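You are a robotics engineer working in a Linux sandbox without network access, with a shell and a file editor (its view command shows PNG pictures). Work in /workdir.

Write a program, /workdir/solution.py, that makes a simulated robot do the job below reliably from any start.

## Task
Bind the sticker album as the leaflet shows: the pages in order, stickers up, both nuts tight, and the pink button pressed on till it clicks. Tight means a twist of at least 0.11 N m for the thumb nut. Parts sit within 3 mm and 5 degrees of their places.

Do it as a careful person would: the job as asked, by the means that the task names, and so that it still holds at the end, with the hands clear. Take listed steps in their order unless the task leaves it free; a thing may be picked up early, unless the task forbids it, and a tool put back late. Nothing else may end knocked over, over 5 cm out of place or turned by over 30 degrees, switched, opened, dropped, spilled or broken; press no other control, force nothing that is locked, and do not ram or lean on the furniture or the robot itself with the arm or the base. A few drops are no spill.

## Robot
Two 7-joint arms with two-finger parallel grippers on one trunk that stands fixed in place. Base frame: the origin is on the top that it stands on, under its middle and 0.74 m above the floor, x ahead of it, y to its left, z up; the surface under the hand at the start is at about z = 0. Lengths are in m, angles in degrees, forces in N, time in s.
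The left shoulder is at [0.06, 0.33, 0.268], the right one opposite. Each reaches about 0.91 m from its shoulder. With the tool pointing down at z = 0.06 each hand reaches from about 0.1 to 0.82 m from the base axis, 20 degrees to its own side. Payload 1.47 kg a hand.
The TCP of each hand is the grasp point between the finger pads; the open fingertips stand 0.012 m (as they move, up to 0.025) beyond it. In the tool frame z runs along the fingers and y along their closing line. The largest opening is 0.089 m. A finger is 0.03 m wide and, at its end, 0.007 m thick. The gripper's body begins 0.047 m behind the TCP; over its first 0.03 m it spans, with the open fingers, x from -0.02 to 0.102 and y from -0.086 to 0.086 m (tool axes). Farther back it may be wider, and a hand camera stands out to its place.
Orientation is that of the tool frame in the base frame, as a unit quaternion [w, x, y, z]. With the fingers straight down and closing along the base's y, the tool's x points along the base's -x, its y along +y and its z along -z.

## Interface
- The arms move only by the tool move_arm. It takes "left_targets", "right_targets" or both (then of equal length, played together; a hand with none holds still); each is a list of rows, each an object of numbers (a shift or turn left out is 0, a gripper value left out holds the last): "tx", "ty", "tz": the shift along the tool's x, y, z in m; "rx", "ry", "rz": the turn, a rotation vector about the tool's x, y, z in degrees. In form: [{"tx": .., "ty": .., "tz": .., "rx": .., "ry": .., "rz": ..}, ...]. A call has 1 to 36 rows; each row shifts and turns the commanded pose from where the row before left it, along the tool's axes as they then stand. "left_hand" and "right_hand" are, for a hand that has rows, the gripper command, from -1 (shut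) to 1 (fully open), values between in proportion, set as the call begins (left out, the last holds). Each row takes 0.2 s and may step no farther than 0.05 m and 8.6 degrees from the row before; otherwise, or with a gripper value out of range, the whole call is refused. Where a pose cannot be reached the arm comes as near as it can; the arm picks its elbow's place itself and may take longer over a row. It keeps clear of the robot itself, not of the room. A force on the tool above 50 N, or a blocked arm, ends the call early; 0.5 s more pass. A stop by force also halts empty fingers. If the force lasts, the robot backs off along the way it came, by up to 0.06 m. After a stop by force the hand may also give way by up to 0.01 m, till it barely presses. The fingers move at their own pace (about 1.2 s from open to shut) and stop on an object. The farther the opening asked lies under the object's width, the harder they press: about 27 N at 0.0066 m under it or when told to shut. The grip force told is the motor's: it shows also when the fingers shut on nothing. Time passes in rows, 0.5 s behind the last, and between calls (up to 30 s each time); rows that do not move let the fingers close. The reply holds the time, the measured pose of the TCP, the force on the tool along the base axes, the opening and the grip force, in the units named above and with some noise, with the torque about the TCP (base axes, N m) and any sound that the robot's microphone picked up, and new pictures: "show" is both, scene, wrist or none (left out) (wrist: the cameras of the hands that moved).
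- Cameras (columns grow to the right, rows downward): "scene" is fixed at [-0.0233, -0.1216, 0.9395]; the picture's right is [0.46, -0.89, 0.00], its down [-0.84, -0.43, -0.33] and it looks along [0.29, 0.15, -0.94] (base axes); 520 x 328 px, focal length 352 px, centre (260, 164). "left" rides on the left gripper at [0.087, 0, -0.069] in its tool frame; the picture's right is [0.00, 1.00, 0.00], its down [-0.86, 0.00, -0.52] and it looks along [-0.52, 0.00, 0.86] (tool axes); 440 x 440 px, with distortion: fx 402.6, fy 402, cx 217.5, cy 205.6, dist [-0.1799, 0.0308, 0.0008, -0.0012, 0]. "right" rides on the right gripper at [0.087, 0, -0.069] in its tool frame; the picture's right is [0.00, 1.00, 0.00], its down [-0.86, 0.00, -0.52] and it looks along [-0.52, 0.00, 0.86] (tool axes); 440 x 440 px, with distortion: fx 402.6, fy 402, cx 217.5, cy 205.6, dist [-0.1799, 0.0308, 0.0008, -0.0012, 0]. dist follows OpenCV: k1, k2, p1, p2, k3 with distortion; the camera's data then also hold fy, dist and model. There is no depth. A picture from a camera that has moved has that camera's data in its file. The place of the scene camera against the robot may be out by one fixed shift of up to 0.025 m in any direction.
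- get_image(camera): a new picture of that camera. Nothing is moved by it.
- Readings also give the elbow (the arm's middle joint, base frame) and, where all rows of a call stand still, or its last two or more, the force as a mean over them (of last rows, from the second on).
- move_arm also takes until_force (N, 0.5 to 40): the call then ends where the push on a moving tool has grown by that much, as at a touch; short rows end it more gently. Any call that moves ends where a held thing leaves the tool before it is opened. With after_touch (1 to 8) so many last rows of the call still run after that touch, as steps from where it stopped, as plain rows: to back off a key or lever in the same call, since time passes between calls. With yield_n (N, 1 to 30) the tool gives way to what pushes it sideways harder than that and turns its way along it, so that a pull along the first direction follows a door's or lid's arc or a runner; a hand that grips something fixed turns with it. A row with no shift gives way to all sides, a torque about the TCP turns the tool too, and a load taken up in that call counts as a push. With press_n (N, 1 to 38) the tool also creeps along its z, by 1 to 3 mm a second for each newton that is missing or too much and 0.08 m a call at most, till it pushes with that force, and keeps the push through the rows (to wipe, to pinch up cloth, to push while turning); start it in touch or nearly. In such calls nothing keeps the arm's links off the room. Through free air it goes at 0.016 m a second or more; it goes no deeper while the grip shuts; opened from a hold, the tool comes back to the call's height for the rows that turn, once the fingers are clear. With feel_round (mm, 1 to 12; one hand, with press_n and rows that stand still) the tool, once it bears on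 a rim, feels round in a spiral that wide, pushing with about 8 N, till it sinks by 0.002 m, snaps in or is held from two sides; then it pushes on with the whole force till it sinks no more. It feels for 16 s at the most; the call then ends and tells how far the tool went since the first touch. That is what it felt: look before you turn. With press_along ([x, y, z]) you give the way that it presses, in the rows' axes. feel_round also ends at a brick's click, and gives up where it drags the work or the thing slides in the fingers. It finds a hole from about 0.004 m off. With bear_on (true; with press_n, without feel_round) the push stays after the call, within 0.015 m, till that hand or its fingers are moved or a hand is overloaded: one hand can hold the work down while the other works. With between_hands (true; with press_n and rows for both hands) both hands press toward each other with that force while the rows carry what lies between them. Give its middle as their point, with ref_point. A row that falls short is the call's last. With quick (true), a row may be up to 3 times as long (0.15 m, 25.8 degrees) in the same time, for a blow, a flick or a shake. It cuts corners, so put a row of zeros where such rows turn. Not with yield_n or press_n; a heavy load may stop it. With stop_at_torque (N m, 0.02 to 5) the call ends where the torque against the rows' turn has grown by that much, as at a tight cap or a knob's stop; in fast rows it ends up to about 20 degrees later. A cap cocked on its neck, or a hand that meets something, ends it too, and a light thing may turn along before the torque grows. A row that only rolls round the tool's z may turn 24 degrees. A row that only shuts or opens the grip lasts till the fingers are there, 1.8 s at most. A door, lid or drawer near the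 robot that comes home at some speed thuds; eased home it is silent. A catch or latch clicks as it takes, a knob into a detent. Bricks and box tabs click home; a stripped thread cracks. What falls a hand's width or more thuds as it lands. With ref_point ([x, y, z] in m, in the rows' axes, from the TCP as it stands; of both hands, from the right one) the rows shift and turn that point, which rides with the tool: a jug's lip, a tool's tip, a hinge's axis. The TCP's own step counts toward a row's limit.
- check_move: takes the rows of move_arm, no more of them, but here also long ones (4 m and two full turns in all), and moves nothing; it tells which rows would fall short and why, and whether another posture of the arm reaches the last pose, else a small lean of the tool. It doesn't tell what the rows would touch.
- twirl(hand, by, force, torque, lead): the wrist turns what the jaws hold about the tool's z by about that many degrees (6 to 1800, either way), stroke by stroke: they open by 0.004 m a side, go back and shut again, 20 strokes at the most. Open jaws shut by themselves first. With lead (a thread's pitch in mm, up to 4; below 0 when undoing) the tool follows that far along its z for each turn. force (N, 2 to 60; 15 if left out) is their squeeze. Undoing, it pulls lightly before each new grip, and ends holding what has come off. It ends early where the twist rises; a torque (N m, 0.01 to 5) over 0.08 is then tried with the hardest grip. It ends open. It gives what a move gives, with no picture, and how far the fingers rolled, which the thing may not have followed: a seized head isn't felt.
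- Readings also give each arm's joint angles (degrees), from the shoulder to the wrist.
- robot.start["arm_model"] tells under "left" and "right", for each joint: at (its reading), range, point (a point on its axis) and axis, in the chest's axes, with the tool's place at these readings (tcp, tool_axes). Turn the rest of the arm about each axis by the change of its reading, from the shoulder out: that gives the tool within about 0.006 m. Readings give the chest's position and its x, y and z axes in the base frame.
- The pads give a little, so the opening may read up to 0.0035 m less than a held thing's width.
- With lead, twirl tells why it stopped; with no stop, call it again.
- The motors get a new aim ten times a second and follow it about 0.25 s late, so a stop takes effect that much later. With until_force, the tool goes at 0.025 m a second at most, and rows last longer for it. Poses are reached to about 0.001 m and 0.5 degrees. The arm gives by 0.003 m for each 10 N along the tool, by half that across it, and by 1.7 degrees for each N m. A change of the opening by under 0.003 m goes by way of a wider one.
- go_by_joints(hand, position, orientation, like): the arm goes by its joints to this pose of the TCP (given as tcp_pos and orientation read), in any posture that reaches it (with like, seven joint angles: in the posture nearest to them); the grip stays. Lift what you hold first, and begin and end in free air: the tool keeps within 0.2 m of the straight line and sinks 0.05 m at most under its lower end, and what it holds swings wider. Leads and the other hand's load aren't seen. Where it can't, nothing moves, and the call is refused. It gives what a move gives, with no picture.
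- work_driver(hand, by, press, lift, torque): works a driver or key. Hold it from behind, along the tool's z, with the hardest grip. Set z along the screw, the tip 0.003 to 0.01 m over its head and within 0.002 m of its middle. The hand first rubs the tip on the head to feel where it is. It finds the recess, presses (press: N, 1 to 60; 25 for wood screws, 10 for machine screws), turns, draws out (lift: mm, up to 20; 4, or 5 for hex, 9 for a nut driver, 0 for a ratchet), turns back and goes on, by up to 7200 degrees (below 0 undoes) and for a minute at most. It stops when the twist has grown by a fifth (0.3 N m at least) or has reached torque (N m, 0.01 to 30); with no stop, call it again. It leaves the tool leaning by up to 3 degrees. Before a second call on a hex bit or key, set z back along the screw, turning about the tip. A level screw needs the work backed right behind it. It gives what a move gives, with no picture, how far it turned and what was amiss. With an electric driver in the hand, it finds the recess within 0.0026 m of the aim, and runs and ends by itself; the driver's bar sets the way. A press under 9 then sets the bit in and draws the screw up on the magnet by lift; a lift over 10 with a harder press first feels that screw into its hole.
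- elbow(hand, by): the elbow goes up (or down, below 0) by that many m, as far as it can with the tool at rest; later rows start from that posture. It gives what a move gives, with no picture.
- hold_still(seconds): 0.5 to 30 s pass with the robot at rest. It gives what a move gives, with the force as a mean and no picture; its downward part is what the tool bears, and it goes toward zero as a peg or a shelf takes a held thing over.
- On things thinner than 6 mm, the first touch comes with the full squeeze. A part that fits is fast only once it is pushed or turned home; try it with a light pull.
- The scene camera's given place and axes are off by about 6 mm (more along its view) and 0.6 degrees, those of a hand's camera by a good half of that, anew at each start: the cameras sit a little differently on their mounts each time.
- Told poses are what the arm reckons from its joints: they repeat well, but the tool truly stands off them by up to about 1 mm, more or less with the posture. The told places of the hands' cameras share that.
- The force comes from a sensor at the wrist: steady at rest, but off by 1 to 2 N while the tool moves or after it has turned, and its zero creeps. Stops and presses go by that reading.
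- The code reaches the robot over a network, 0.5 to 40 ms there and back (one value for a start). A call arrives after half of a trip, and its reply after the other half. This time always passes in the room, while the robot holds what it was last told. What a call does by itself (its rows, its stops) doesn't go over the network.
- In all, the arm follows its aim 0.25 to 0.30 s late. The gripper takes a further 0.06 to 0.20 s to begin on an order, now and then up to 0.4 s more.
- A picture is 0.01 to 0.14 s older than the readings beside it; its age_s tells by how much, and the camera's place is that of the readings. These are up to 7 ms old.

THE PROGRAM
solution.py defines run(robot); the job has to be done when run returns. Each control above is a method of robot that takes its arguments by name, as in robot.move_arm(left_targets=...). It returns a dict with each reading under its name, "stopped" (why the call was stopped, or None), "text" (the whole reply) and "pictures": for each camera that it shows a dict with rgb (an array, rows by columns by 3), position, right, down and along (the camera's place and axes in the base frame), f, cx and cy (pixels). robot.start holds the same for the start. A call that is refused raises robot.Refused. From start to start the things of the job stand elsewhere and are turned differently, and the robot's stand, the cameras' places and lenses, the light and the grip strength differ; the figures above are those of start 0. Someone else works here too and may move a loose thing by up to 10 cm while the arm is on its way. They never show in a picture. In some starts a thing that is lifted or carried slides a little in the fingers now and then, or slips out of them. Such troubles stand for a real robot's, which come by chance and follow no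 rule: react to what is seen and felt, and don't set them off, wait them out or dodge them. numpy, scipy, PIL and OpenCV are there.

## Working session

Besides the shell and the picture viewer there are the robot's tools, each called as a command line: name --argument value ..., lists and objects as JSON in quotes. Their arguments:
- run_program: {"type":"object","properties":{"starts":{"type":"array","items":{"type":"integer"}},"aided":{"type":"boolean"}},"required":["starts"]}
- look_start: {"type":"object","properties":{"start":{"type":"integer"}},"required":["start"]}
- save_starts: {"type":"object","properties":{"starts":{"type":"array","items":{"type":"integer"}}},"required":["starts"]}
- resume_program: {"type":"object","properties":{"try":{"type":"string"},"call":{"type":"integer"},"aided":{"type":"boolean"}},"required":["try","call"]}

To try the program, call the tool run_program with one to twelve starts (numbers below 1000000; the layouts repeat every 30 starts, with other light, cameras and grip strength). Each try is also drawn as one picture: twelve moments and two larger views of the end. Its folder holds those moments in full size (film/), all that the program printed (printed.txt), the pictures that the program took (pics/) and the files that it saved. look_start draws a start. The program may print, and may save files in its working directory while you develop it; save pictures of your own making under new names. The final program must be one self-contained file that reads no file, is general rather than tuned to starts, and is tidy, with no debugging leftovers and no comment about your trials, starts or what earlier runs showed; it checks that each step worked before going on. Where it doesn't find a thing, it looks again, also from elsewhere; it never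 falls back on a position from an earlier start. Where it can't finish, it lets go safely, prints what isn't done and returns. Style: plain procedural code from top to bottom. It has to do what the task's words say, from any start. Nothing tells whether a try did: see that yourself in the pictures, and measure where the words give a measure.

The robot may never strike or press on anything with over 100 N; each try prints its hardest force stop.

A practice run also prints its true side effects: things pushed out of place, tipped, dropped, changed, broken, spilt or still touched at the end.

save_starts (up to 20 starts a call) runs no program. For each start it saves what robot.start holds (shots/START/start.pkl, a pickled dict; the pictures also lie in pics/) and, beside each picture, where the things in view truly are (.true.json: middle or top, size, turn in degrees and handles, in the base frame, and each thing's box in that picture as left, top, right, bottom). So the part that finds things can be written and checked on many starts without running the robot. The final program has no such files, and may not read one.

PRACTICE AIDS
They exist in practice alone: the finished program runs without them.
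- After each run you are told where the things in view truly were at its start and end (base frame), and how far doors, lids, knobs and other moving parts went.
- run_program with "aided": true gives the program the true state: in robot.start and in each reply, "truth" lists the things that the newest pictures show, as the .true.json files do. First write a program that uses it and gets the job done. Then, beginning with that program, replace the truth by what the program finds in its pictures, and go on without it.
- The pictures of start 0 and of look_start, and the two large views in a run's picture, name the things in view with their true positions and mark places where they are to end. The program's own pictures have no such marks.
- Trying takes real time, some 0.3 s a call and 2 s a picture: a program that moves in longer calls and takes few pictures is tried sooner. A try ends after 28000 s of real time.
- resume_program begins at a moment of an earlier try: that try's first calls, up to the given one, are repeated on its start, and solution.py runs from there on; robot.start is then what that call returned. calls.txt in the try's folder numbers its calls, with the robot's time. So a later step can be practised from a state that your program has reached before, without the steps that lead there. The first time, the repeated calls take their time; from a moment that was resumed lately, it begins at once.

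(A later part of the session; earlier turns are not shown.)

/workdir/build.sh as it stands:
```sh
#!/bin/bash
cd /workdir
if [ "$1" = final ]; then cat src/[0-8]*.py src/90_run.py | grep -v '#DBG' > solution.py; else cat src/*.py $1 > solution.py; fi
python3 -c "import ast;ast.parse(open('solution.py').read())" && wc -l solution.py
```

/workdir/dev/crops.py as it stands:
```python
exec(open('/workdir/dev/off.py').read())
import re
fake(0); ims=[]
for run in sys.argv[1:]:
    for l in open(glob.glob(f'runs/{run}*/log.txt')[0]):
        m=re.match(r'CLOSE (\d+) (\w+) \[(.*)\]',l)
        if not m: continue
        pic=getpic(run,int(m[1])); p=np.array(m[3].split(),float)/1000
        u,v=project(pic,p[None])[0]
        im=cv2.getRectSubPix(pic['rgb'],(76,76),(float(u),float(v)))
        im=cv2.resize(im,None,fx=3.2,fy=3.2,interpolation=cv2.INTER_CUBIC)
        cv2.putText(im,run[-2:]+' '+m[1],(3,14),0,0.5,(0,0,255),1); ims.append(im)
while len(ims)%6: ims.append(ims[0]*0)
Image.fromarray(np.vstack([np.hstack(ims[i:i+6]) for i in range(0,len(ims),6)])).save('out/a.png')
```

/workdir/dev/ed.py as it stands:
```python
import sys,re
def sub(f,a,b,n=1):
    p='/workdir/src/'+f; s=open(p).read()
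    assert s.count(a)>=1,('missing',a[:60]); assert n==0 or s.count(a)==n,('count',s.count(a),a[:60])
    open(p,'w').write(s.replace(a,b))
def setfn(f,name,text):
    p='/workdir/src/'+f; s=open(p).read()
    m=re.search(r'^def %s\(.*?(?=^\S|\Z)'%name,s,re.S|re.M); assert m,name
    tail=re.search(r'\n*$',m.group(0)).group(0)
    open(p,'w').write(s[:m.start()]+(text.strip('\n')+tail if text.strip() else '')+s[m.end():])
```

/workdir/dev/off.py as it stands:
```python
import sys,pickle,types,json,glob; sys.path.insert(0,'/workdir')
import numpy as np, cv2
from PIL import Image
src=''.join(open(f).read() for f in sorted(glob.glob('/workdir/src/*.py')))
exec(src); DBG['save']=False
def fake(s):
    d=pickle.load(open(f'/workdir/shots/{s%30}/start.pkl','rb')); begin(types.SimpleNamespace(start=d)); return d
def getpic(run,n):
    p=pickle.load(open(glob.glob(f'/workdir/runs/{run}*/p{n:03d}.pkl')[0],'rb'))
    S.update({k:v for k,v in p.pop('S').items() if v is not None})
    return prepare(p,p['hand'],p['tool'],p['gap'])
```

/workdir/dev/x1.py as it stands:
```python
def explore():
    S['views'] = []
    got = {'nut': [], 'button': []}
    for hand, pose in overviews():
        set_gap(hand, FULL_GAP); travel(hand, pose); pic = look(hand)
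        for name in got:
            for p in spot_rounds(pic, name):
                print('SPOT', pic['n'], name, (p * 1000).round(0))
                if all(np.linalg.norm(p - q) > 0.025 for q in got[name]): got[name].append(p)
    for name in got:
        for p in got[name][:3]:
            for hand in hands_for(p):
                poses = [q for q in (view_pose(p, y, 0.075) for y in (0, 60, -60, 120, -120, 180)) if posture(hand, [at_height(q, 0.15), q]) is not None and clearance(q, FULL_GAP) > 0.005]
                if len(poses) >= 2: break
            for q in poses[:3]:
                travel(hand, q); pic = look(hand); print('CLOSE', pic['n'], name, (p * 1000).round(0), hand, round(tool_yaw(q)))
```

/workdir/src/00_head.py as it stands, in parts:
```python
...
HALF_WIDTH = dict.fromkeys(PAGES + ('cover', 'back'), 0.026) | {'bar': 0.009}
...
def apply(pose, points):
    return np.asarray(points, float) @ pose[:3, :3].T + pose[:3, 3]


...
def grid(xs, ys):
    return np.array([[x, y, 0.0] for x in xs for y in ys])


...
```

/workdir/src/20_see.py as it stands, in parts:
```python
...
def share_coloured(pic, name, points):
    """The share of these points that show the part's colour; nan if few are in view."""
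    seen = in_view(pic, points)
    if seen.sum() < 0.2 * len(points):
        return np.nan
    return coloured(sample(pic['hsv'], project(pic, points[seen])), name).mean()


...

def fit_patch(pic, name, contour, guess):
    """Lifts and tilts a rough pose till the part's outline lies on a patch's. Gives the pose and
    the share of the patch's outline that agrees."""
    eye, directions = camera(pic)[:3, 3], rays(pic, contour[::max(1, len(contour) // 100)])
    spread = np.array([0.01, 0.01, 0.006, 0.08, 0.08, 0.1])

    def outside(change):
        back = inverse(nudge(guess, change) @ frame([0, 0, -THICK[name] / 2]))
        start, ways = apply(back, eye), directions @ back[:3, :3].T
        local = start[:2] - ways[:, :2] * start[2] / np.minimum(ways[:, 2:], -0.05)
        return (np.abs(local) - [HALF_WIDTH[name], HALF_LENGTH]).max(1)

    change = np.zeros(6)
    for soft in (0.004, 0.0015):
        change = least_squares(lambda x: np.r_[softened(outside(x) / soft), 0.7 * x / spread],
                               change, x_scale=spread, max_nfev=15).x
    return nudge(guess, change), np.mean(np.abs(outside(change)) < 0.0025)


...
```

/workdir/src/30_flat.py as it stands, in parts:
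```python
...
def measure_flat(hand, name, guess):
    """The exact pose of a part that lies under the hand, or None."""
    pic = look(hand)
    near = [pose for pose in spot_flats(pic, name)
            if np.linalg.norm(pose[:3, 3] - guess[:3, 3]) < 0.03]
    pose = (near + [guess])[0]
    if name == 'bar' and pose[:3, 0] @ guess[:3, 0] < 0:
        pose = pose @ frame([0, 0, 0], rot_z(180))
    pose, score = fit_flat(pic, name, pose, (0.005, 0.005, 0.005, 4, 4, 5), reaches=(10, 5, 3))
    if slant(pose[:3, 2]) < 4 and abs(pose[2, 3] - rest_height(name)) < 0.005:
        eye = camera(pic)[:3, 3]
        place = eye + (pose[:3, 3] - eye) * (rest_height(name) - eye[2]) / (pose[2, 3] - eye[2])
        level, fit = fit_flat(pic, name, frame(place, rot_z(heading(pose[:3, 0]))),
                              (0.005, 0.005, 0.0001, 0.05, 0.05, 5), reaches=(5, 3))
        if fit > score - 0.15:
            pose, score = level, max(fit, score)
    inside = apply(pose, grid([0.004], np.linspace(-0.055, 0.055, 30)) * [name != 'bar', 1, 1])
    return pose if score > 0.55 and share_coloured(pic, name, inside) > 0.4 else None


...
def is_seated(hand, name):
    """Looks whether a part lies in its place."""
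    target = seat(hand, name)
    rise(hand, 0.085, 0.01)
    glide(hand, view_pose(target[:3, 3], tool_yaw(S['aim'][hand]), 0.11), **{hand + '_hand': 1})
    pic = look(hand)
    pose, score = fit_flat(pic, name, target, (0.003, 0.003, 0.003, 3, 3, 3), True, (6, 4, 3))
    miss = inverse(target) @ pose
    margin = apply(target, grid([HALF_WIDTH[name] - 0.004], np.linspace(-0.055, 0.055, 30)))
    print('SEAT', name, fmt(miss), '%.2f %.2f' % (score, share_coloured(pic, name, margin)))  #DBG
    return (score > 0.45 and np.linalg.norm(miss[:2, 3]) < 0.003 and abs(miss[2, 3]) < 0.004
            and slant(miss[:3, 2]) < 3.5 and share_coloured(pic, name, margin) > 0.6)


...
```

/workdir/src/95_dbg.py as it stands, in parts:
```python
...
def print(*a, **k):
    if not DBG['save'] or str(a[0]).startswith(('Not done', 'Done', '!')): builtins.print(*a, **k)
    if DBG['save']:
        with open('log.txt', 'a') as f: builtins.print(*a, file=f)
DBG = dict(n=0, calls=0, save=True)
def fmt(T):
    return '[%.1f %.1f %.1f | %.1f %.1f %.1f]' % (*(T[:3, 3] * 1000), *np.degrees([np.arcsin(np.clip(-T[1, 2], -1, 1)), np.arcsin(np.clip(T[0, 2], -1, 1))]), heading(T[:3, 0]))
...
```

run_program --starts '[6,9,14,20,23,25]' --aided true

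```text
start 6: the program ran to its end; ended at 374 s after 268 calls; force stops 0; side effects: none; picture: runs/011_start6/film.png
truly, at the start (base frame, m): sticker page middle [0.322, -0.164, 0.018], turned -90.0 degrees; sticker page middle [0.421, 0.286, 0.018], turned -90.0 degrees; sticker page middle [0.222, -0.164, 0.018], turned -90.0 degrees; sticker page middle [0.221, 0.286, 0.018], turned -90.0 degrees; sticker page middle [0.422, -0.164, 0.018], turned -90.0 degrees; sticker page middle [0.321, 0.286, 0.018], turned -90.0 degrees; album cover middle [0.432, 0.061, 0.021], turned -90.0 degrees; spine bar middle [0.207, 0.061, 0.02], turned -90.0 degrees; thumb nut middle [0.148, 0.227, 0.007], turned -140.0 degrees; thumb nut middle [0.407, -0.039, 0.016], turned 12.0 degrees; press button middle [0.49, -0.036, 0.01], turned -16.0 degrees; album back middle [0.322, 0.061, 0.027], turned -90.0 degrees; cream project board middle [0.322, 0.061, 0.009], turned -90.0 degrees; sticker album leaflet middle [0.622, 0.051, 0.133], turned -92.0 degrees; ball of twine middle [0.662, -0.449, 0.035], turned 90.0 degrees
truly, at the end (base frame, m): sticker page middle [0.319, 0.062, 0.014], turned -90.0 degrees; sticker page middle [0.319, 0.062, 0.017], turned -90.0 degrees; sticker page middle [0.318, 0.061, 0.019], turned -90.0 degrees; sticker page middle [0.318, 0.062, 0.022], turned -90.0 degrees; sticker page middle [0.318, 0.062, 0.024], turned -90.0 degrees; sticker page middle [0.318, 0.061, 0.027], turned -91.0 degrees; album cover middle [0.432, 0.061, 0.021], turned -90.0 degrees; spine bar middle [0.207, 0.061, 0.02], turned -90.0 degrees; thumb nut middle [0.148, 0.227, 0.007], turned -140.0 degrees; thumb nut middle [0.407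, -0.039, 0.016], turned 12.0 degrees; press button middle [0.49, -0.036, 0.01], turned -16.0 degrees; ball of twine middle [0.662, -0.449, 0.035], turned 90.0 degrees
Not done: the cover part is not on the posts

start 9: the program ran to its end; ended at 377 s after 267 calls; force stops 0; side effects: none; picture: runs/011_start9/film.png
truly, at the start (base frame, m): sticker page middle [0.372, -0.114, 0.018], turned -90.0 degrees; sticker page middle [0.471, 0.336, 0.018], turned -90.0 degrees; sticker page middle [0.272, -0.114, 0.018], turned -90.0 degrees; sticker page middle [0.271, 0.336, 0.018], turned -90.0 degrees; sticker page middle [0.472, -0.114, 0.018], turned -90.0 degrees; sticker page middle [0.371, 0.336, 0.018], turned -90.0 degrees; album cover middle [0.482, 0.111, 0.021], turned -90.0 degrees; spine bar middle [0.257, 0.111, 0.02], turned -90.0 degrees; thumb nut middle [0.175, 0.194, 0.007], turned -67.0 degrees; thumb nut middle [0.297, 0.149, 0.016], turned -161.0 degrees; press button middle [0.568, 0.107, 0.009], turned -90.0 degrees; album back middle [0.372, 0.111, 0.027], turned -90.0 degrees; cream project board middle [0.372, 0.111, 0.009], turned -90.0 degrees; sticker album leaflet middle [0.678, 0.092, 0.133], turned -89.0 degrees; ball of twine middle [0.712, -0.399, 0.035], turned 90.0 degrees
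truly, at the end (base frame, m): sticker page middle [0.368, 0.112, 0.027], turned -90.0 degrees; album cover middle [0.482, 0.111, 0.021], turned -90.0 degrees; spine bar middle [0.257, 0.111, 0.02], turned -90.0 degrees; thumb nut middle [0.175, 0.194, 0.007], turned -67.0 degrees; thumb nut middle [0.297, 0.149, 0.016], turned -161.0 degrees; ball of twine middle [0.712, -0.399, 0.035], turned 90.0 degrees
Not done: the cover part is not on the posts

start 14: the program ran to its end; ended at 386 s after 269 calls; force stops 0; side effects: none; picture: runs/011_start14/film.png
truly, at the start (base frame, m): sticker page middle [0.372, -0.114, 0.018], turned -90.0 degrees; sticker page middle [0.471, 0.336, 0.018], turned -90.0 degrees; sticker page middle [0.272, -0.114, 0.018], turned -90.0 degrees; sticker page middle [0.271, 0.336, 0.018], turned -90.0 degrees; sticker page middle [0.472, -0.114, 0.018], turned -90.0 degrees; sticker page middle [0.371, 0.336, 0.018], turned -90.0 degrees; album cover middle [0.482, 0.111, 0.021], turned -90.0 degrees; spine bar middle [0.257, 0.111, 0.02], turned -90.0 degrees; thumb nut middle [0.499, 0.012, 0.016], turned 33.0 degrees; thumb nut middle [0.211, 0.412, 0.009], turned -2.0 degrees; press button middle [0.421, 0.208, 0.015], turned 100.0 degrees; album back middle [0.372, 0.111, 0.027], turned -90.0 degrees; cream project board middle [0.372, 0.111, 0.009], turned -90.0 degrees; sticker album leaflet middle [0.669, 0.1, 0.133], turned -88.0 degrees; ball of twine middle [0.712, -0.399, 0.035], turned 90.0 degrees
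truly, at the end (base frame, m): sticker page middle [0.369, 0.111, 0.014], turned -89.0 degrees; sticker page middle [0.368, 0.11, 0.017], turned -90.0 degrees; sticker page middle [0.369, 0.111, 0.019], turned -90.0 degrees; sticker page middle [0.369, 0.111, 0.022], turned -90.0 degrees; sticker page middle [0.369, 0.111, 0.024], turned -90.0 degrees; sticker page middle [0.369, 0.111, 0.027], turned -90.0 degrees; album cover middle [0.482, 0.111, 0.021], turned -90.0 degrees; spine bar middle [0.257, 0.111, 0.02], turned -90.0 degrees; thumb nut middle [0.499, 0.012, 0.016], turned 33.0 degrees; thumb nut middle [0.211, 0.412, 0.009], turned -3.0 degrees; press button middle [0.421, 0.208, 0.015], turned 100.0 degrees; ball of twine middle [0.712, -0.399, 0.035], turned 90.0 degrees
Not done: the cover part is not on the posts

start 20: the program ran to its end; ended at 446 s after 323 calls; force stops 0; side effects: none; picture: runs/011_start20/film.png
truly, at the start (base frame, m): sticker page middle [0.372, -0.114, 0.018], turned -90.0 degrees; sticker page middle [0.472, 0.336, 0.018], turned -90.0 degrees; sticker page middle [0.272, -0.114, 0.018], turned -90.0 degrees; sticker page middle [0.272, 0.336, 0.018], turned -90.0 degrees; sticker page middle [0.472, -0.114, 0.018], turned -90.0 degrees; sticker page middle [0.372, 0.336, 0.018], turned -90.0 degrees; album cover middle [0.482, 0.111, 0.021], turned -90.0 degrees; spine bar middle [0.257, 0.111, 0.02], turned -90.0 degrees; thumb nut middle [0.219, 0.192, 0.016], turned -29.0 degrees; thumb nut middle [0.161, 0.089, 0.007], turned -152.0 degrees; press button middle [0.204, 0.101, 0.01], turned -36.0 degrees; album back middle [0.372, 0.111, 0.027], turned -90.0 degrees; cream project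 board middle [0.372, 0.111, 0.009], turned -90.0 degrees; sticker album leaflet middle [0.661, 0.12, 0.133], turned -90.0 degrees; ball of twine middle [0.712, -0.4, 0.035], turned 90.0 degrees
truly, at the end (base frame, m): sticker page middle [0.369, 0.111, 0.014], turned -90.0 degrees; sticker page middle [0.369, 0.111, 0.017], turned -90.0 degrees; sticker page middle [0.369, 0.112, 0.019], turned -90.0 degrees; sticker page middle [0.368, 0.112, 0.022], turned -90.0 degrees; sticker page middle [0.369, 0.112, 0.024], turned -90.0 degrees; sticker page middle [0.368, 0.112, 0.027], turned -90.0 degrees; album cover middle [0.482, 0.111, 0.021], turned -90.0 degrees; spine bar middle [0.257, 0.111, 0.02], turned -90.0 degrees; thumb nut middle [0.219, 0.192, 0.016], turned -29.0 degrees; thumb nut middle [0.161, 0.089, 0.007], turned -152.0 degrees; press button middle [0.204, 0.101, 0.01], turned -35.0 degrees; ball of twine middle [0.712, -0.4, 0.035], turned 90.0 degrees
Not done: the cover part is not on the posts

start 23: the program ran to its end; ended at 370 s after 269 calls; force stops 0; side effects: none; picture: runs/011_start23/film.png
truly, at the start (base frame, m): sticker page middle [0.372, -0.164, 0.018], turned -90.0 degrees; sticker page middle [0.472, 0.286, 0.018], turned -90.0 degrees; sticker page middle [0.272, -0.164, 0.018], turned -90.0 degrees; sticker page middle [0.272, 0.286, 0.018], turned -90.0 degrees; sticker page middle [0.472, -0.164, 0.018], turned -90.0 degrees; sticker page middle [0.372, 0.286, 0.018], turned -90.0 degrees; album cover middle [0.482, 0.061, 0.021], turned -90.0 degrees; spine bar middle [0.257, 0.061, 0.02], turned -90.0 degrees; thumb nut middle [0.343, -0.064, 0.016], turned 79.0 degrees; thumb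 nut middle [0.228, 0.39, 0.007], turned -117.0 degrees; press button middle [0.18, -0.165, 0.009], turned 110.0 degrees; album back middle [0.372, 0.061, 0.027], turned -90.0 degrees; cream project board middle [0.372, 0.061, 0.009], turned -90.0 degrees; sticker album leaflet middle [0.654, 0.107, 0.133], turned -88.0 degrees
truly, at the end (base frame, m): sticker page middle [0.368, 0.061, 0.014], turned -90.0 degrees; sticker page middle [0.368, 0.061, 0.017], turned -90.0 degrees; sticker page middle [0.368, 0.061, 0.019], turned -90.0 degrees; sticker page middle [0.368, 0.061, 0.022], turned -90.0 degrees; sticker page middle [0.368, 0.062, 0.024], turned -90.0 degrees; sticker page middle [0.368, 0.062, 0.027], turned -90.0 degrees; album cover middle [0.482, 0.061, 0.021], turned -90.0 degrees; spine bar middle [0.257, 0.061, 0.02], turned -90.0 degrees; thumb nut middle [0.343, -0.064, 0.016], turned 79.0 degrees; thumb nut middle [0.228, 0.39, 0.007], turned -117.0 degrees; press button middle [0.18, -0.165, 0.009], turned 110.0 degrees; ball of twine middle [0.712, -0.45, 0.035], turned 90.0 degrees
Not done: the cover part is not on the posts

start 25: the program ran to its end; ended at 380 s after 261 calls; force stops 0; side effects: none; picture: runs/011_start25/film.png
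truly, at the start (base frame, m): sticker page middle [0.372, -0.164, 0.018], turned -90.0 degrees; sticker page middle [0.471, 0.286, 0.018], turned -90.0 degrees; sticker page middle [0.272, -0.164, 0.018], turned -90.0 degrees; sticker page middle [0.271, 0.286, 0.018], turned -90.0 degrees; sticker page middle [0.472, -0.164, 0.018], turned -90.0 degrees; sticker page middle [0.371, 0.286, 0.018], turned -90.0 degrees; album cover middle [0.482, 0.061, 0.021], turned -90.0 degrees; spine bar middle [0.257, 0.061, 0.02], turned -90.0 degrees; thumb nut middle [0.553, 0.166, 0.01], turned 21.0 degrees; thumb nut middle [0.285, 0.194, 0.016], turned 58.0 degrees; press button middle [0.198, 0.16, 0.006], turned 10.0 degrees; album back middle [0.372, 0.061, 0.027], turned -90.0 degrees; cream project board middle [0.372, 0.061, 0.009], turned -90.0 degrees; sticker album leaflet middle [0.657, 0.053, 0.133], turned -90.0 degrees
truly, at the end (base frame, m): sticker page middle [0.368, 0.061, 0.014], turned -90.0 degrees; sticker page middle [0.368, 0.061, 0.017], turned -90.0 degrees; sticker page middle [0.368, 0.061, 0.019], turned -90.0 degrees; sticker page middle [0.368, 0.061, 0.022], turned -90.0 degrees; sticker page middle [0.368, 0.061, 0.024], turned -89.0 degrees; sticker page middle [0.368, 0.061, 0.027], turned -90.0 degrees; album cover middle [0.482, 0.061, 0.021], turned -90.0 degrees; spine bar middle [0.257, 0.061, 0.02], turned -90.0 degrees; thumb nut middle [0.553, 0.166, 0.01], turned 21.0 degrees; thumb nut middle [0.285, 0.194, 0.016], turned 58.0 degrees; press button middle [0.198, 0.16, 0.006], turned 10.0 degrees; succulent middle [0.712, 0.561, 0.053], turned 90.0 degrees; ball of twine middle [0.712, -0.449, 0.035], turned 90.0 degrees
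Not done: the cover part is not on the posts
```

```bash
cd /workdir; grep -E 'FIT .* cover' runs/011_start6/log.txt | head -4; for s in 6 9 14 20 23 25; do echo "== $s: $(grep -cE '^BLOCKED' runs/011_start$s/log.txt) blocked"; grep -E '^(NOT|REFUSED)|left the tool' runs/011_start$s/log.txt | cut -c1-110;  grep -E '^HELD' runs/011_start$s/log.txt | tr '\n' ' '; echo; done
```

```text
  FIT 36 cover [431.6 62.6 19.8 | 0.1 -0.5 -0.3] 1.00 214
  FIT 36 cover [431.6 62.5 20.0 | -0.0 -0.0 -0.3] 1.00 214
  FIT 37 cover [431.5 62.4 19.6 | -0.0 -0.0 -0.3] 1.00 214
  FIT 37 cover [431.5 62.3 19.9 | -0.0 -0.0 -0.3] 1.00 214
== 6: 0 blocked
HELD red [-0.1 0.5 14.3 | 0.1 1.5 90.1] HELD orange [0.0 -0.3 14.4 | -0.1 0.6 -90.1] HELD yellow [0.5 -17.2 14.4 | -0.2 -0.2 90.3] HELD green [-0.1 17.9 14.4 | 0.2 1.0 89.9] HELD blue [-0.1 0.6 14.6 | 0.1 0.9 90.1] HELD purple [-0.4 -0.4 14.0 | -0.0 1.0 -90.0] 
== 9: 0 blocked
HELD red [0.3 0.3 14.4 | -0.3 -1.1 90.0] HELD orange [0.6 -0.2 19.8 | 0.1 -0.0 -90.0] HELD yellow [-0.4 -16.9 14.4 | -0.1 1.6 90.3] HELD green [0.5 16.7 13.9 | 0.3 1.1 -90.1] HELD blue [0.0 0.3 15.1 | -0.0 0.5 89.9] HELD purple [0.8 0.4 14.8 | -0.0 0.2 -90.1] 
== 14: 0 blocked
HELD red [0.2 0.3 14.6 | 0.1 -1.0 89.9] HELD orange [-0.4 -0.2 14.2 | 0.5 -0.2 -90.3] HELD yellow [-0.3 -15.7 14.3 | 0.2 0.9 90.0] HELD green [-0.0 16.6 13.3 | -0.1 -2.1 -90.1] HELD blue [0.2 1.0 15.1 | 0.0 -1.8 89.8] HELD purple [-0.3 -0.6 14.2 | 0.1 -1.3 -90.2] 
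== 20: 0 blocked
  .139 198s l rise<thread_flat [274.7 353.4 60.8] y90 s0 e None F [0.0, 0.1, 0.0] g39.6/0 el0.26 J4,7=178,-111
NOT SEATED green False
  .223 314s l look<measure_held [371.6 110.7 77.7] y90 s0 e None F [0.0, -0.1, -0.2] g39.6/0 el0.30 J4,7=147,-
NOT SEATED purple False
HELD red [1.4 -0.1 15.9 | 1.1 -0.2 89.4] HELD orange [0.1 0.3 14.0 | -0.1 0.8 -89.8] HELD yellow [0.2 -16.8 14.2 | -0.4 1.7 89.7] HELD green [0.3 17.9 13.3 | 1.5 1.0 -89.9] HELD blue [0.5 0.5 14.3 | 0.1 0.9 89.8] HELD purple [0.7 -17.5 20.0 | -0.4 -0.2 -90.1] 
== 23: 0 blocked
HELD red [-0.2 0.2 14.2 | -0.1 -1.1 89.6] HELD orange [-0.9 -0.5 15.5 | -0.1 0.3 -89.9] HELD yellow [-0.8 -17.0 14.0 | -0.1 1.5 89.7] HELD green [-0.7 16.6 14.7 | 0.3 -1.1 -89.8] HELD blue [-0.3 0.4 13.7 | 0.2 -1.6 89.8] HELD purple [-0.9 -0.4 15.2 | 0.0 -0.4 -90.0] 
== 25: 0 blocked
HELD red [-0.3 0.8 14.4 | -0.1 -1.2 90.1] HELD orange [-0.7 -0.5 15.0 | 0.1 -0.2 -89.8] HELD yellow [-0.4 -16.5 14.6 | -0.1 0.4 90.7] HELD green [-0.6 16.9 14.1 | 0.5 -1.1 -89.8] HELD blue [-0.5 0.8 14.0 | -0.1 -0.7 89.9] HELD purple [-0.7 -0.4 14.0 | 0.1 -0.9 -89.7] 
```

```bash
cd /workdir && cat > /tmp/e.py <<'EOF'
exec(open('/workdir/dev/ed.py').read())
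sub('30_flat.py','''    inside = apply(pose, grid([0.004], np.linspace(-0.055, 0.055, 30)) * [name != 'bar', 1, 1])
    return pose if score > 0.55 and share_coloured(pic, name, inside) > 0.4 else None''',
'''    return pose if score > 0.55 and shows_margin(pic, name, pose) else None''')
sub('30_flat.py','''    margin = apply(target, grid([HALF_WIDTH[name] - 0.004], np.linspace(-0.055, 0.055, 30)))
    print('SEAT', name, fmt(miss), '%.2f %.2f' % (score, share_coloured(pic, name, margin)))  #DBG
''','''    print('SEAT', name, fmt(miss), '%.2f' % score, shows_margin(pic, name, target))  #DBG
''')
sub('30_flat.py',"share_coloured(pic, name, margin) > 0.6)","shows_margin(pic, name, target))")
sub('20_see.py','''def fit_patch(''','''def shows_margin(pic, name, pose):
    """Whether the plain margin along the holes has this part's colour."""
    margin = grid([HALF_WIDTH[name] - 0.004], np.linspace(-0.055, 0.055, 30))
    return share_coloured(pic, name, apply(pose, margin)) > 0.5


def fit_patch(''')
EOF
python3 /tmp/e.py; ./build.sh dev/x1.py
```

```text
1045 solution.py
```

run_program --starts '[6,9,14,23,25]' --aided true

```text
start 6: the program ran to its end; ended at 442 s after 305 calls; force stops 0; side effects: none; picture: runs/012_start6/film.png
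truly, at the start (base frame, m): sticker page middle [0.322, -0.164, 0.018], turned -90.0 degrees; sticker page middle [0.421, 0.286, 0.018], turned -90.0 degrees; sticker page middle [0.222, -0.164, 0.018], turned -90.0 degrees; sticker page middle [0.221, 0.286, 0.018], turned -90.0 degrees; sticker page middle [0.422, -0.164, 0.018], turned -90.0 degrees; sticker page middle [0.321, 0.286, 0.018], turned -90.0 degrees; album cover middle [0.432, 0.061, 0.021], turned -90.0 degrees; spine bar middle [0.207, 0.061, 0.02], turned -90.0 degrees; thumb nut middle [0.148, 0.227, 0.007], turned -140.0 degrees; thumb nut middle [0.407, -0.039, 0.016], turned 12.0 degrees; press button middle [0.49, -0.036, 0.01], turned -16.0 degrees; album back middle [0.322, 0.061, 0.027], turned -90.0 degrees; cream project board middle [0.322, 0.061, 0.009], turned -90.0 degrees; sticker album leaflet middle [0.622, 0.051, 0.133], turned -92.0 degrees; ball of twine middle [0.662, -0.449, 0.035], turned 90.0 degrees
truly, at the end (base frame, m): sticker page middle [0.319, 0.062, 0.014], turned -90.0 degrees; sticker page middle [0.319, 0.061, 0.017], turned -90.0 degrees; sticker page middle [0.319, 0.061, 0.019], turned -90.0 degrees; sticker page middle [0.319, 0.061, 0.021], turned -90.0 degrees; sticker page middle [0.318, 0.061, 0.024], turned -90.0 degrees; sticker page middle [0.318, 0.061, 0.026], turned -90.0 degrees; album cover middle [0.322, 0.061, 0.031], turned -90.0 degrees; spine bar middle [0.34, 0.061, 0.034], turned -90.0 degrees; thumb nut middle [0.148, 0.227, 0.007], turned -140.0 degrees; thumb nut middle [0.407, -0.039, 0.016], turned 12.0 degrees; press button middle [0.49, -0.036, 0.01], turned -16.0 degrees; ball of twine middle [0.662, -0.449, 0.035],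 turned 90.0 degrees

start 9: the program crashed; ended at 405 s after 288 calls; force stops 0; side effects: none; picture: runs/012_start9/film.png
truly, at the start (base frame, m): sticker page middle [0.372, -0.114, 0.018], turned -90.0 degrees; sticker page middle [0.471, 0.336, 0.018], turned -90.0 degrees; sticker page middle [0.272, -0.114, 0.018], turned -90.0 degrees; sticker page middle [0.271, 0.336, 0.018], turned -90.0 degrees; sticker page middle [0.472, -0.114, 0.018], turned -90.0 degrees; sticker page middle [0.371, 0.336, 0.018], turned -90.0 degrees; album cover middle [0.482, 0.111, 0.021], turned -90.0 degrees; spine bar middle [0.257, 0.111, 0.02], turned -90.0 degrees; thumb nut middle [0.175, 0.194, 0.007], turned -67.0 degrees; thumb nut middle [0.297, 0.149, 0.016], turned -161.0 degrees; press button middle [0.568, 0.107, 0.009], turned -90.0 degrees; album back middle [0.372, 0.111, 0.027], turned -90.0 degrees; cream project board middle [0.372, 0.111, 0.009], turned -90.0 degrees; sticker album leaflet middle [0.678, 0.092, 0.133], turned -89.0 degrees; ball of twine middle [0.712, -0.399, 0.035], turned 90.0 degrees
truly, at the end (base frame, m): sticker page middle [0.369, 0.11, 0.014], turned -90.0 degrees; sticker page middle [0.369, 0.11, 0.017], turned -90.0 degrees; sticker page middle [0.368, 0.11, 0.019], turned -90.0 degrees; sticker page middle [0.369, 0.11, 0.021], turned -90.0 degrees; sticker page middle [0.369, 0.111, 0.024], turned -90.0 degrees; sticker page middle [0.369, 0.11, 0.026], turned -90.0 degrees; album cover middle [0.372, 0.11, 0.031], turned -90.0 degrees; spine bar middle [0.389, 0.111, 0.034], turned -90.0 degrees; thumb nut middle [0.175, 0.194, 0.007], turned -67.0 degrees; thumb nut middle [0.297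, 0.149, 0.016], turned -161.0 degrees; album back middle [0.372, 0.11, 0.027], turned -90.0 degrees; cream project board middle [0.372, 0.111, 0.009], turned -90.0 degrees
Traceback (most recent call last):
  File "solution.py", line 286, in swing
    note(hand, S['robot'].go_by_joints(hand=hand, position=pose[:3, 3].tolist(),
               ~~~~~~~~~~~~~~~~~~~~~~~^^^^^^^^^^^^^^^^^^^^^^^^^^^^^^^^^^^^^^^^^^
Refused: it found no way there; nothing moved

During handling of the above exception, another exception occurred:

Traceback (most recent call last):
  File "solution.py", line 985, in run
    explore()  #DBG
    ~~~~~~~^^
  File "solution.py", line 1045, in explore
    travel(hand, q); pic = look(hand); print('CLOSE', pic['n'], name, (p * 1000).round(0), hand, round(tool_yaw(q)))
    ~~~~~~^^^^^^^^^
  File "solution.py", line 311, in travel
    swing(hand, high, joints)
    ~~~~~^^^^^^^^^^^^^^^^^^^^
  File "solution.py", line 290, in swing
    glide(hand, pose)
    ~~~~~^^^^^^^^^^^^
  File "solution.py", line 251, in glide
    return follow(hand, line(hand, S['aim'][hand], pose, step), **options)
  File "solution.py", line 224, in follow
    reply = S['robot'].move_arm(**{hand + '_targets': rows}, **options)
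Refused: row 1 steps farther than a row can; nothing moved

start 14: the program ran to its end; ended at 495 s after 346 calls; force stops 0; side effects: none; picture: runs/012_start14/film.png
truly, at the start (base frame, m): sticker page middle [0.372, -0.114, 0.018], turned -90.0 degrees; sticker page middle [0.471, 0.336, 0.018], turned -90.0 degrees; sticker page middle [0.272, -0.114, 0.018], turned -90.0 degrees; sticker page middle [0.271, 0.336, 0.018], turned -90.0 degrees; sticker page middle [0.472, -0.114, 0.018], turned -90.0 degrees; sticker page middle [0.371, 0.336, 0.018], turned -90.0 degrees; album cover middle [0.482, 0.111, 0.021], turned -90.0 degrees; spine bar middle [0.257, 0.111, 0.02], turned -90.0 degrees; thumb nut middle [0.499, 0.012, 0.016], turned 33.0 degrees; thumb nut middle [0.211, 0.412, 0.009], turned -2.0 degrees; press button middle [0.421, 0.208, 0.015], turned 100.0 degrees; album back middle [0.372, 0.111, 0.027], turned -90.0 degrees; cream project board middle [0.372, 0.111, 0.009], turned -90.0 degrees; sticker album leaflet middle [0.669, 0.1, 0.133], turned -88.0 degrees; ball of twine middle [0.712, -0.399, 0.035], turned 90.0 degrees
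truly, at the end (base frame, m): sticker page middle [0.369, 0.112, 0.014], turned -90.0 degrees; sticker page middle [0.369, 0.111, 0.017], turned -91.0 degrees; sticker page middle [0.369, 0.111, 0.019], turned -91.0 degrees; sticker page middle [0.369, 0.11, 0.021], turned -90.0 degrees; sticker page middle [0.369, 0.111, 0.024], turned -91.0 degrees; sticker page middle [0.369, 0.111, 0.026], turned -90.0 degrees; album cover middle [0.372, 0.111, 0.031], turned -90.0 degrees; spine bar middle [0.39, 0.112, 0.034], turned -90.0 degrees; thumb nut middle [0.499, 0.012, 0.016], turned 33.0 degrees; thumb nut middle [0.211, 0.412, 0.009], turned -3.0 degrees; press button middle [0.421, 0.208, 0.015], turned 100.0 degrees; ball of twine middle [0.712, -0.399, 0.035], turned 90.0 degrees

start 23: the program ran to its end; ended at 424 s after 308 calls; force stops 0; side effects: none; picture: runs/012_start23/film.png
truly, at the start (base frame, m): sticker page middle [0.372, -0.164, 0.018], turned -90.0 degrees; sticker page middle [0.472, 0.286, 0.018], turned -90.0 degrees; sticker page middle [0.272, -0.164, 0.018], turned -90.0 degrees; sticker page middle [0.272, 0.286, 0.018], turned -90.0 degrees; sticker page middle [0.472, -0.164, 0.018], turned -90.0 degrees; sticker page middle [0.372, 0.286, 0.018], turned -90.0 degrees; album cover middle [0.482, 0.061, 0.021], turned -90.0 degrees; spine bar middle [0.257, 0.061, 0.02], turned -90.0 degrees; thumb nut middle [0.343, -0.064, 0.016], turned 79.0 degrees; thumb nut middle [0.228, 0.39, 0.007], turned -117.0 degrees; press button middle [0.18, -0.165, 0.009], turned 110.0 degrees; album back middle [0.372, 0.061, 0.027], turned -90.0 degrees; cream project board middle [0.372, 0.061, 0.009], turned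 -90.0 degrees; sticker album leaflet middle [0.654, 0.107, 0.133], turned -88.0 degrees
truly, at the end (base frame, m): sticker page middle [0.368, 0.061, 0.014], turned -90.0 degrees; sticker page middle [0.368, 0.06, 0.017], turned -90.0 degrees; sticker page middle [0.368, 0.06, 0.019], turned -89.0 degrees; sticker page middle [0.368, 0.06, 0.021], turned -89.0 degrees; sticker page middle [0.368, 0.06, 0.024], turned -89.0 degrees; sticker page middle [0.368, 0.06, 0.026], turned -90.0 degrees; album cover middle [0.372, 0.06, 0.031], turned -90.0 degrees; spine bar middle [0.389, 0.061, 0.034], turned -90.0 degrees; thumb nut middle [0.343, -0.064, 0.016], turned 79.0 degrees; thumb nut middle [0.228, 0.39, 0.007], turned -117.0 degrees; press button middle [0.18, -0.165, 0.009], turned 110.0 degrees; ball of twine middle [0.712, -0.45, 0.035], turned 90.0 degrees
Not done: the arm was kept from a place

start 25: the program ran to its end; ended at 456 s after 309 calls; force stops 0; side effects: none; picture: runs/012_start25/film.png
truly, at the start (base frame, m): sticker page middle [0.372, -0.164, 0.018], turned -90.0 degrees; sticker page middle [0.471, 0.286, 0.018], turned -90.0 degrees; sticker page middle [0.272, -0.164, 0.018], turned -90.0 degrees; sticker page middle [0.271, 0.286, 0.018], turned -90.0 degrees; sticker page middle [0.472, -0.164, 0.018], turned -90.0 degrees; sticker page middle [0.371, 0.286, 0.018], turned -90.0 degrees; album cover middle [0.482, 0.061, 0.021], turned -90.0 degrees; spine bar middle [0.257, 0.061, 0.02], turned -90.0 degrees; thumb nut middle [0.553, 0.166, 0.01], turned 21.0 degrees; thumb nut middle [0.285, 0.194, 0.016], turned 58.0 degrees; press button middle [0.198, 0.16, 0.006], turned 10.0 degrees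; album back middle [0.372, 0.061, 0.027], turned -90.0 degrees; cream project board middle [0.372, 0.061, 0.009], turned -90.0 degrees; sticker album leaflet middle [0.657, 0.053, 0.133], turned -90.0 degrees
truly, at the end (base frame, m): sticker page middle [0.368, 0.062, 0.014], turned -90.0 degrees; sticker page middle [0.368, 0.061, 0.017], turned -91.0 degrees; sticker page middle [0.368, 0.061, 0.019], turned -90.0 degrees; sticker page middle [0.368, 0.061, 0.021], turned -90.0 degrees; sticker page middle [0.368, 0.062, 0.024], turned -90.0 degrees; sticker page middle [0.368, 0.06, 0.026], turned -90.0 degrees; album cover middle [0.371, 0.061, 0.031], turned -90.0 degrees; spine bar middle [0.389, 0.062, 0.034], turned -90.0 degrees; thumb nut middle [0.553, 0.166, 0.01], turned 21.0 degrees; thumb nut middle [0.285, 0.194, 0.016], turned 58.0 degrees; press button middle [0.198, 0.16, 0.006], turned 10.0 degrees; succulent middle [0.712, 0.561, 0.053], turned 90.0 degrees; ball of twine middle [0.712, -0.449, 0.035], turned 90.0 degrees
```

```bash
cd /workdir && tail -7 runs/012_start9/log.txt | cut -c1-260; echo; tail -8 runs/012_start23/log.txt | cut -c1-420; for s in 6 9 14 23 25; do echo "== $s: $(grep -cE '^BLOCKED' runs/012_start$s/log.txt) blocked"; grep -E '^(NOT|REFUSED|STATE|HELD bar|SEAT bar)' runs/012_start$s/log.txt | cut -c1-110 | tr '\n' ';'; echo; done; python3 dev/crops.py 012_start6 012_start9 012_start14 012_start23 012_start25
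```

```text
  .282 401s r travel<explore [178.6 197.1 75.1] y60 s0 e [1.1 0.  0.1] F [-0.5, 0.1, 0.8] g89.0/0 el-0.18 J4,7=110,-149 
  .283 401s r look<explore [178.2 196.6 75.2] y60 s0 e [ 0.7 -0.5  0.2] F [-0.8, -0.1, 0.5] g89.0/0 el-0.18 J4,7=110,-149 
  PIC 52
CLOSE 52 nut [175. 193.   7.] right 60
  .284 403s r rise<travel [177.9 195.7 145.1] y60 s0 e [ 0.4 -1.4 -4.9] F [-0.6, -0.1, 0.5] g89.0/0 el-0.20 J4,7=108,-153 right hand out of reach, approached as far as the arm can: row 3 (row 3: the arm would meet the other arm; short by 0.005 m and 0.0 degree
REFUSED it found no way there; nothing moved
  .285 405s r swing<travel [177.0 196.6 146.2] y7 s0 e [ 4.  -0.4 -3.5] F [-0.7, 0.2, 0.4] g89.0/0 el-0.20 J4,7=108,-102 right hand out of reach, approached as far as the arm can: row 8 (row 8: the arm would meet the other arm; short by 0.0 m and 8.0 degrees)

  PIC 56
CLOSE 56 button [ 178. -169.    7.] left 60
  .304 420s l rise<travel [179.7 -165.1 150.7] y60 s0 e [-0.3 -0.4  0.7] F [0.3, 0.2, -0.8] g88.4/0 el0.23 J4,7=115,-37 
REFUSED it found no way there; nothing moved
  .305 421s l swing<travel [179.6 -165.0 150.3] y53 s0 e [-0.4  8.   0.3] F [0.3, 0.1, -0.9] g88.4/0 el0.23 J4,7=115,-43 left hand out of reach, approached as far as the arm can: row 2 (row 2: the arm would meet the other arm; short by 0.001 m and 8.0 degrees)
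  .306 422s l travel<explore [180.1 -165.8 150.2] y53 s0 e [ 0.1  7.2 75.2] F [0.2, 0.0, -0.8] g88.4/0 el0.23 J4,7=115,-43 left hand out of reach, approached as far as the arm can: row 1 (row 1: the arm would meet the other arm; short by 0.005 m and 7.0 degrees)
Not done: the arm was kept from a place
  .307 424s l swing<park [451.5 458.2 379.4] y90 s0 e [ 1.5 -1.5 -0.6] F [0.4, -0.1, -0.6] g88.4/0 el0.33 J4,7=105,-107 
== 6: 0 blocked
STATE at call 35;HELD bar [-0.0 0.6 16.5 | -0.0 0.4 -89.9];SEAT bar [0.7 0.4 0.3 | -1.1 0.5 -0.1] 0.90 True;STATE at call 242;
== 9: 0 blocked
STATE at call 35;HELD bar [0.7 0.1 15.7 | -0.1 0.1 -90.1];SEAT bar [0.3 0.1 -0.9 | -0.4 0.1 -0.2] 0.99 True;STATE at call 242;REFUSED it found no way there; nothing moved;REFUSED it found no way there; nothing moved;
== 14: 0 blocked
STATE at call 35;NOT SEATED blue False;NOT SEATED bar False;HELD bar [-0.3 -0.1 15.8 | -0.3 0.3 -90.3];SEAT bar [1.1 0.9 -0.5 | -0.5 0.3 -0.2] 0.99 True;STATE at call 284;
== 23: 0 blocked
STATE at call 35;HELD bar [-0.9 -0.6 16.1 | -0.1 -0.1 -89.9];SEAT bar [-0.3 0.4 -0.4 | -0.5 0.1 0.2] 0.97 True;STATE at call 245;REFUSED it found no way there; nothing moved;
== 25: 0 blocked
STATE at call 35;HELD bar [-0.7 -1.2 20.7 | -5.7 -0.4 -89.7];SEAT bar [0.1 0.5 0.5 | -1.1 0.3 0.1] 0.96 True;STATE at call 241;
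```

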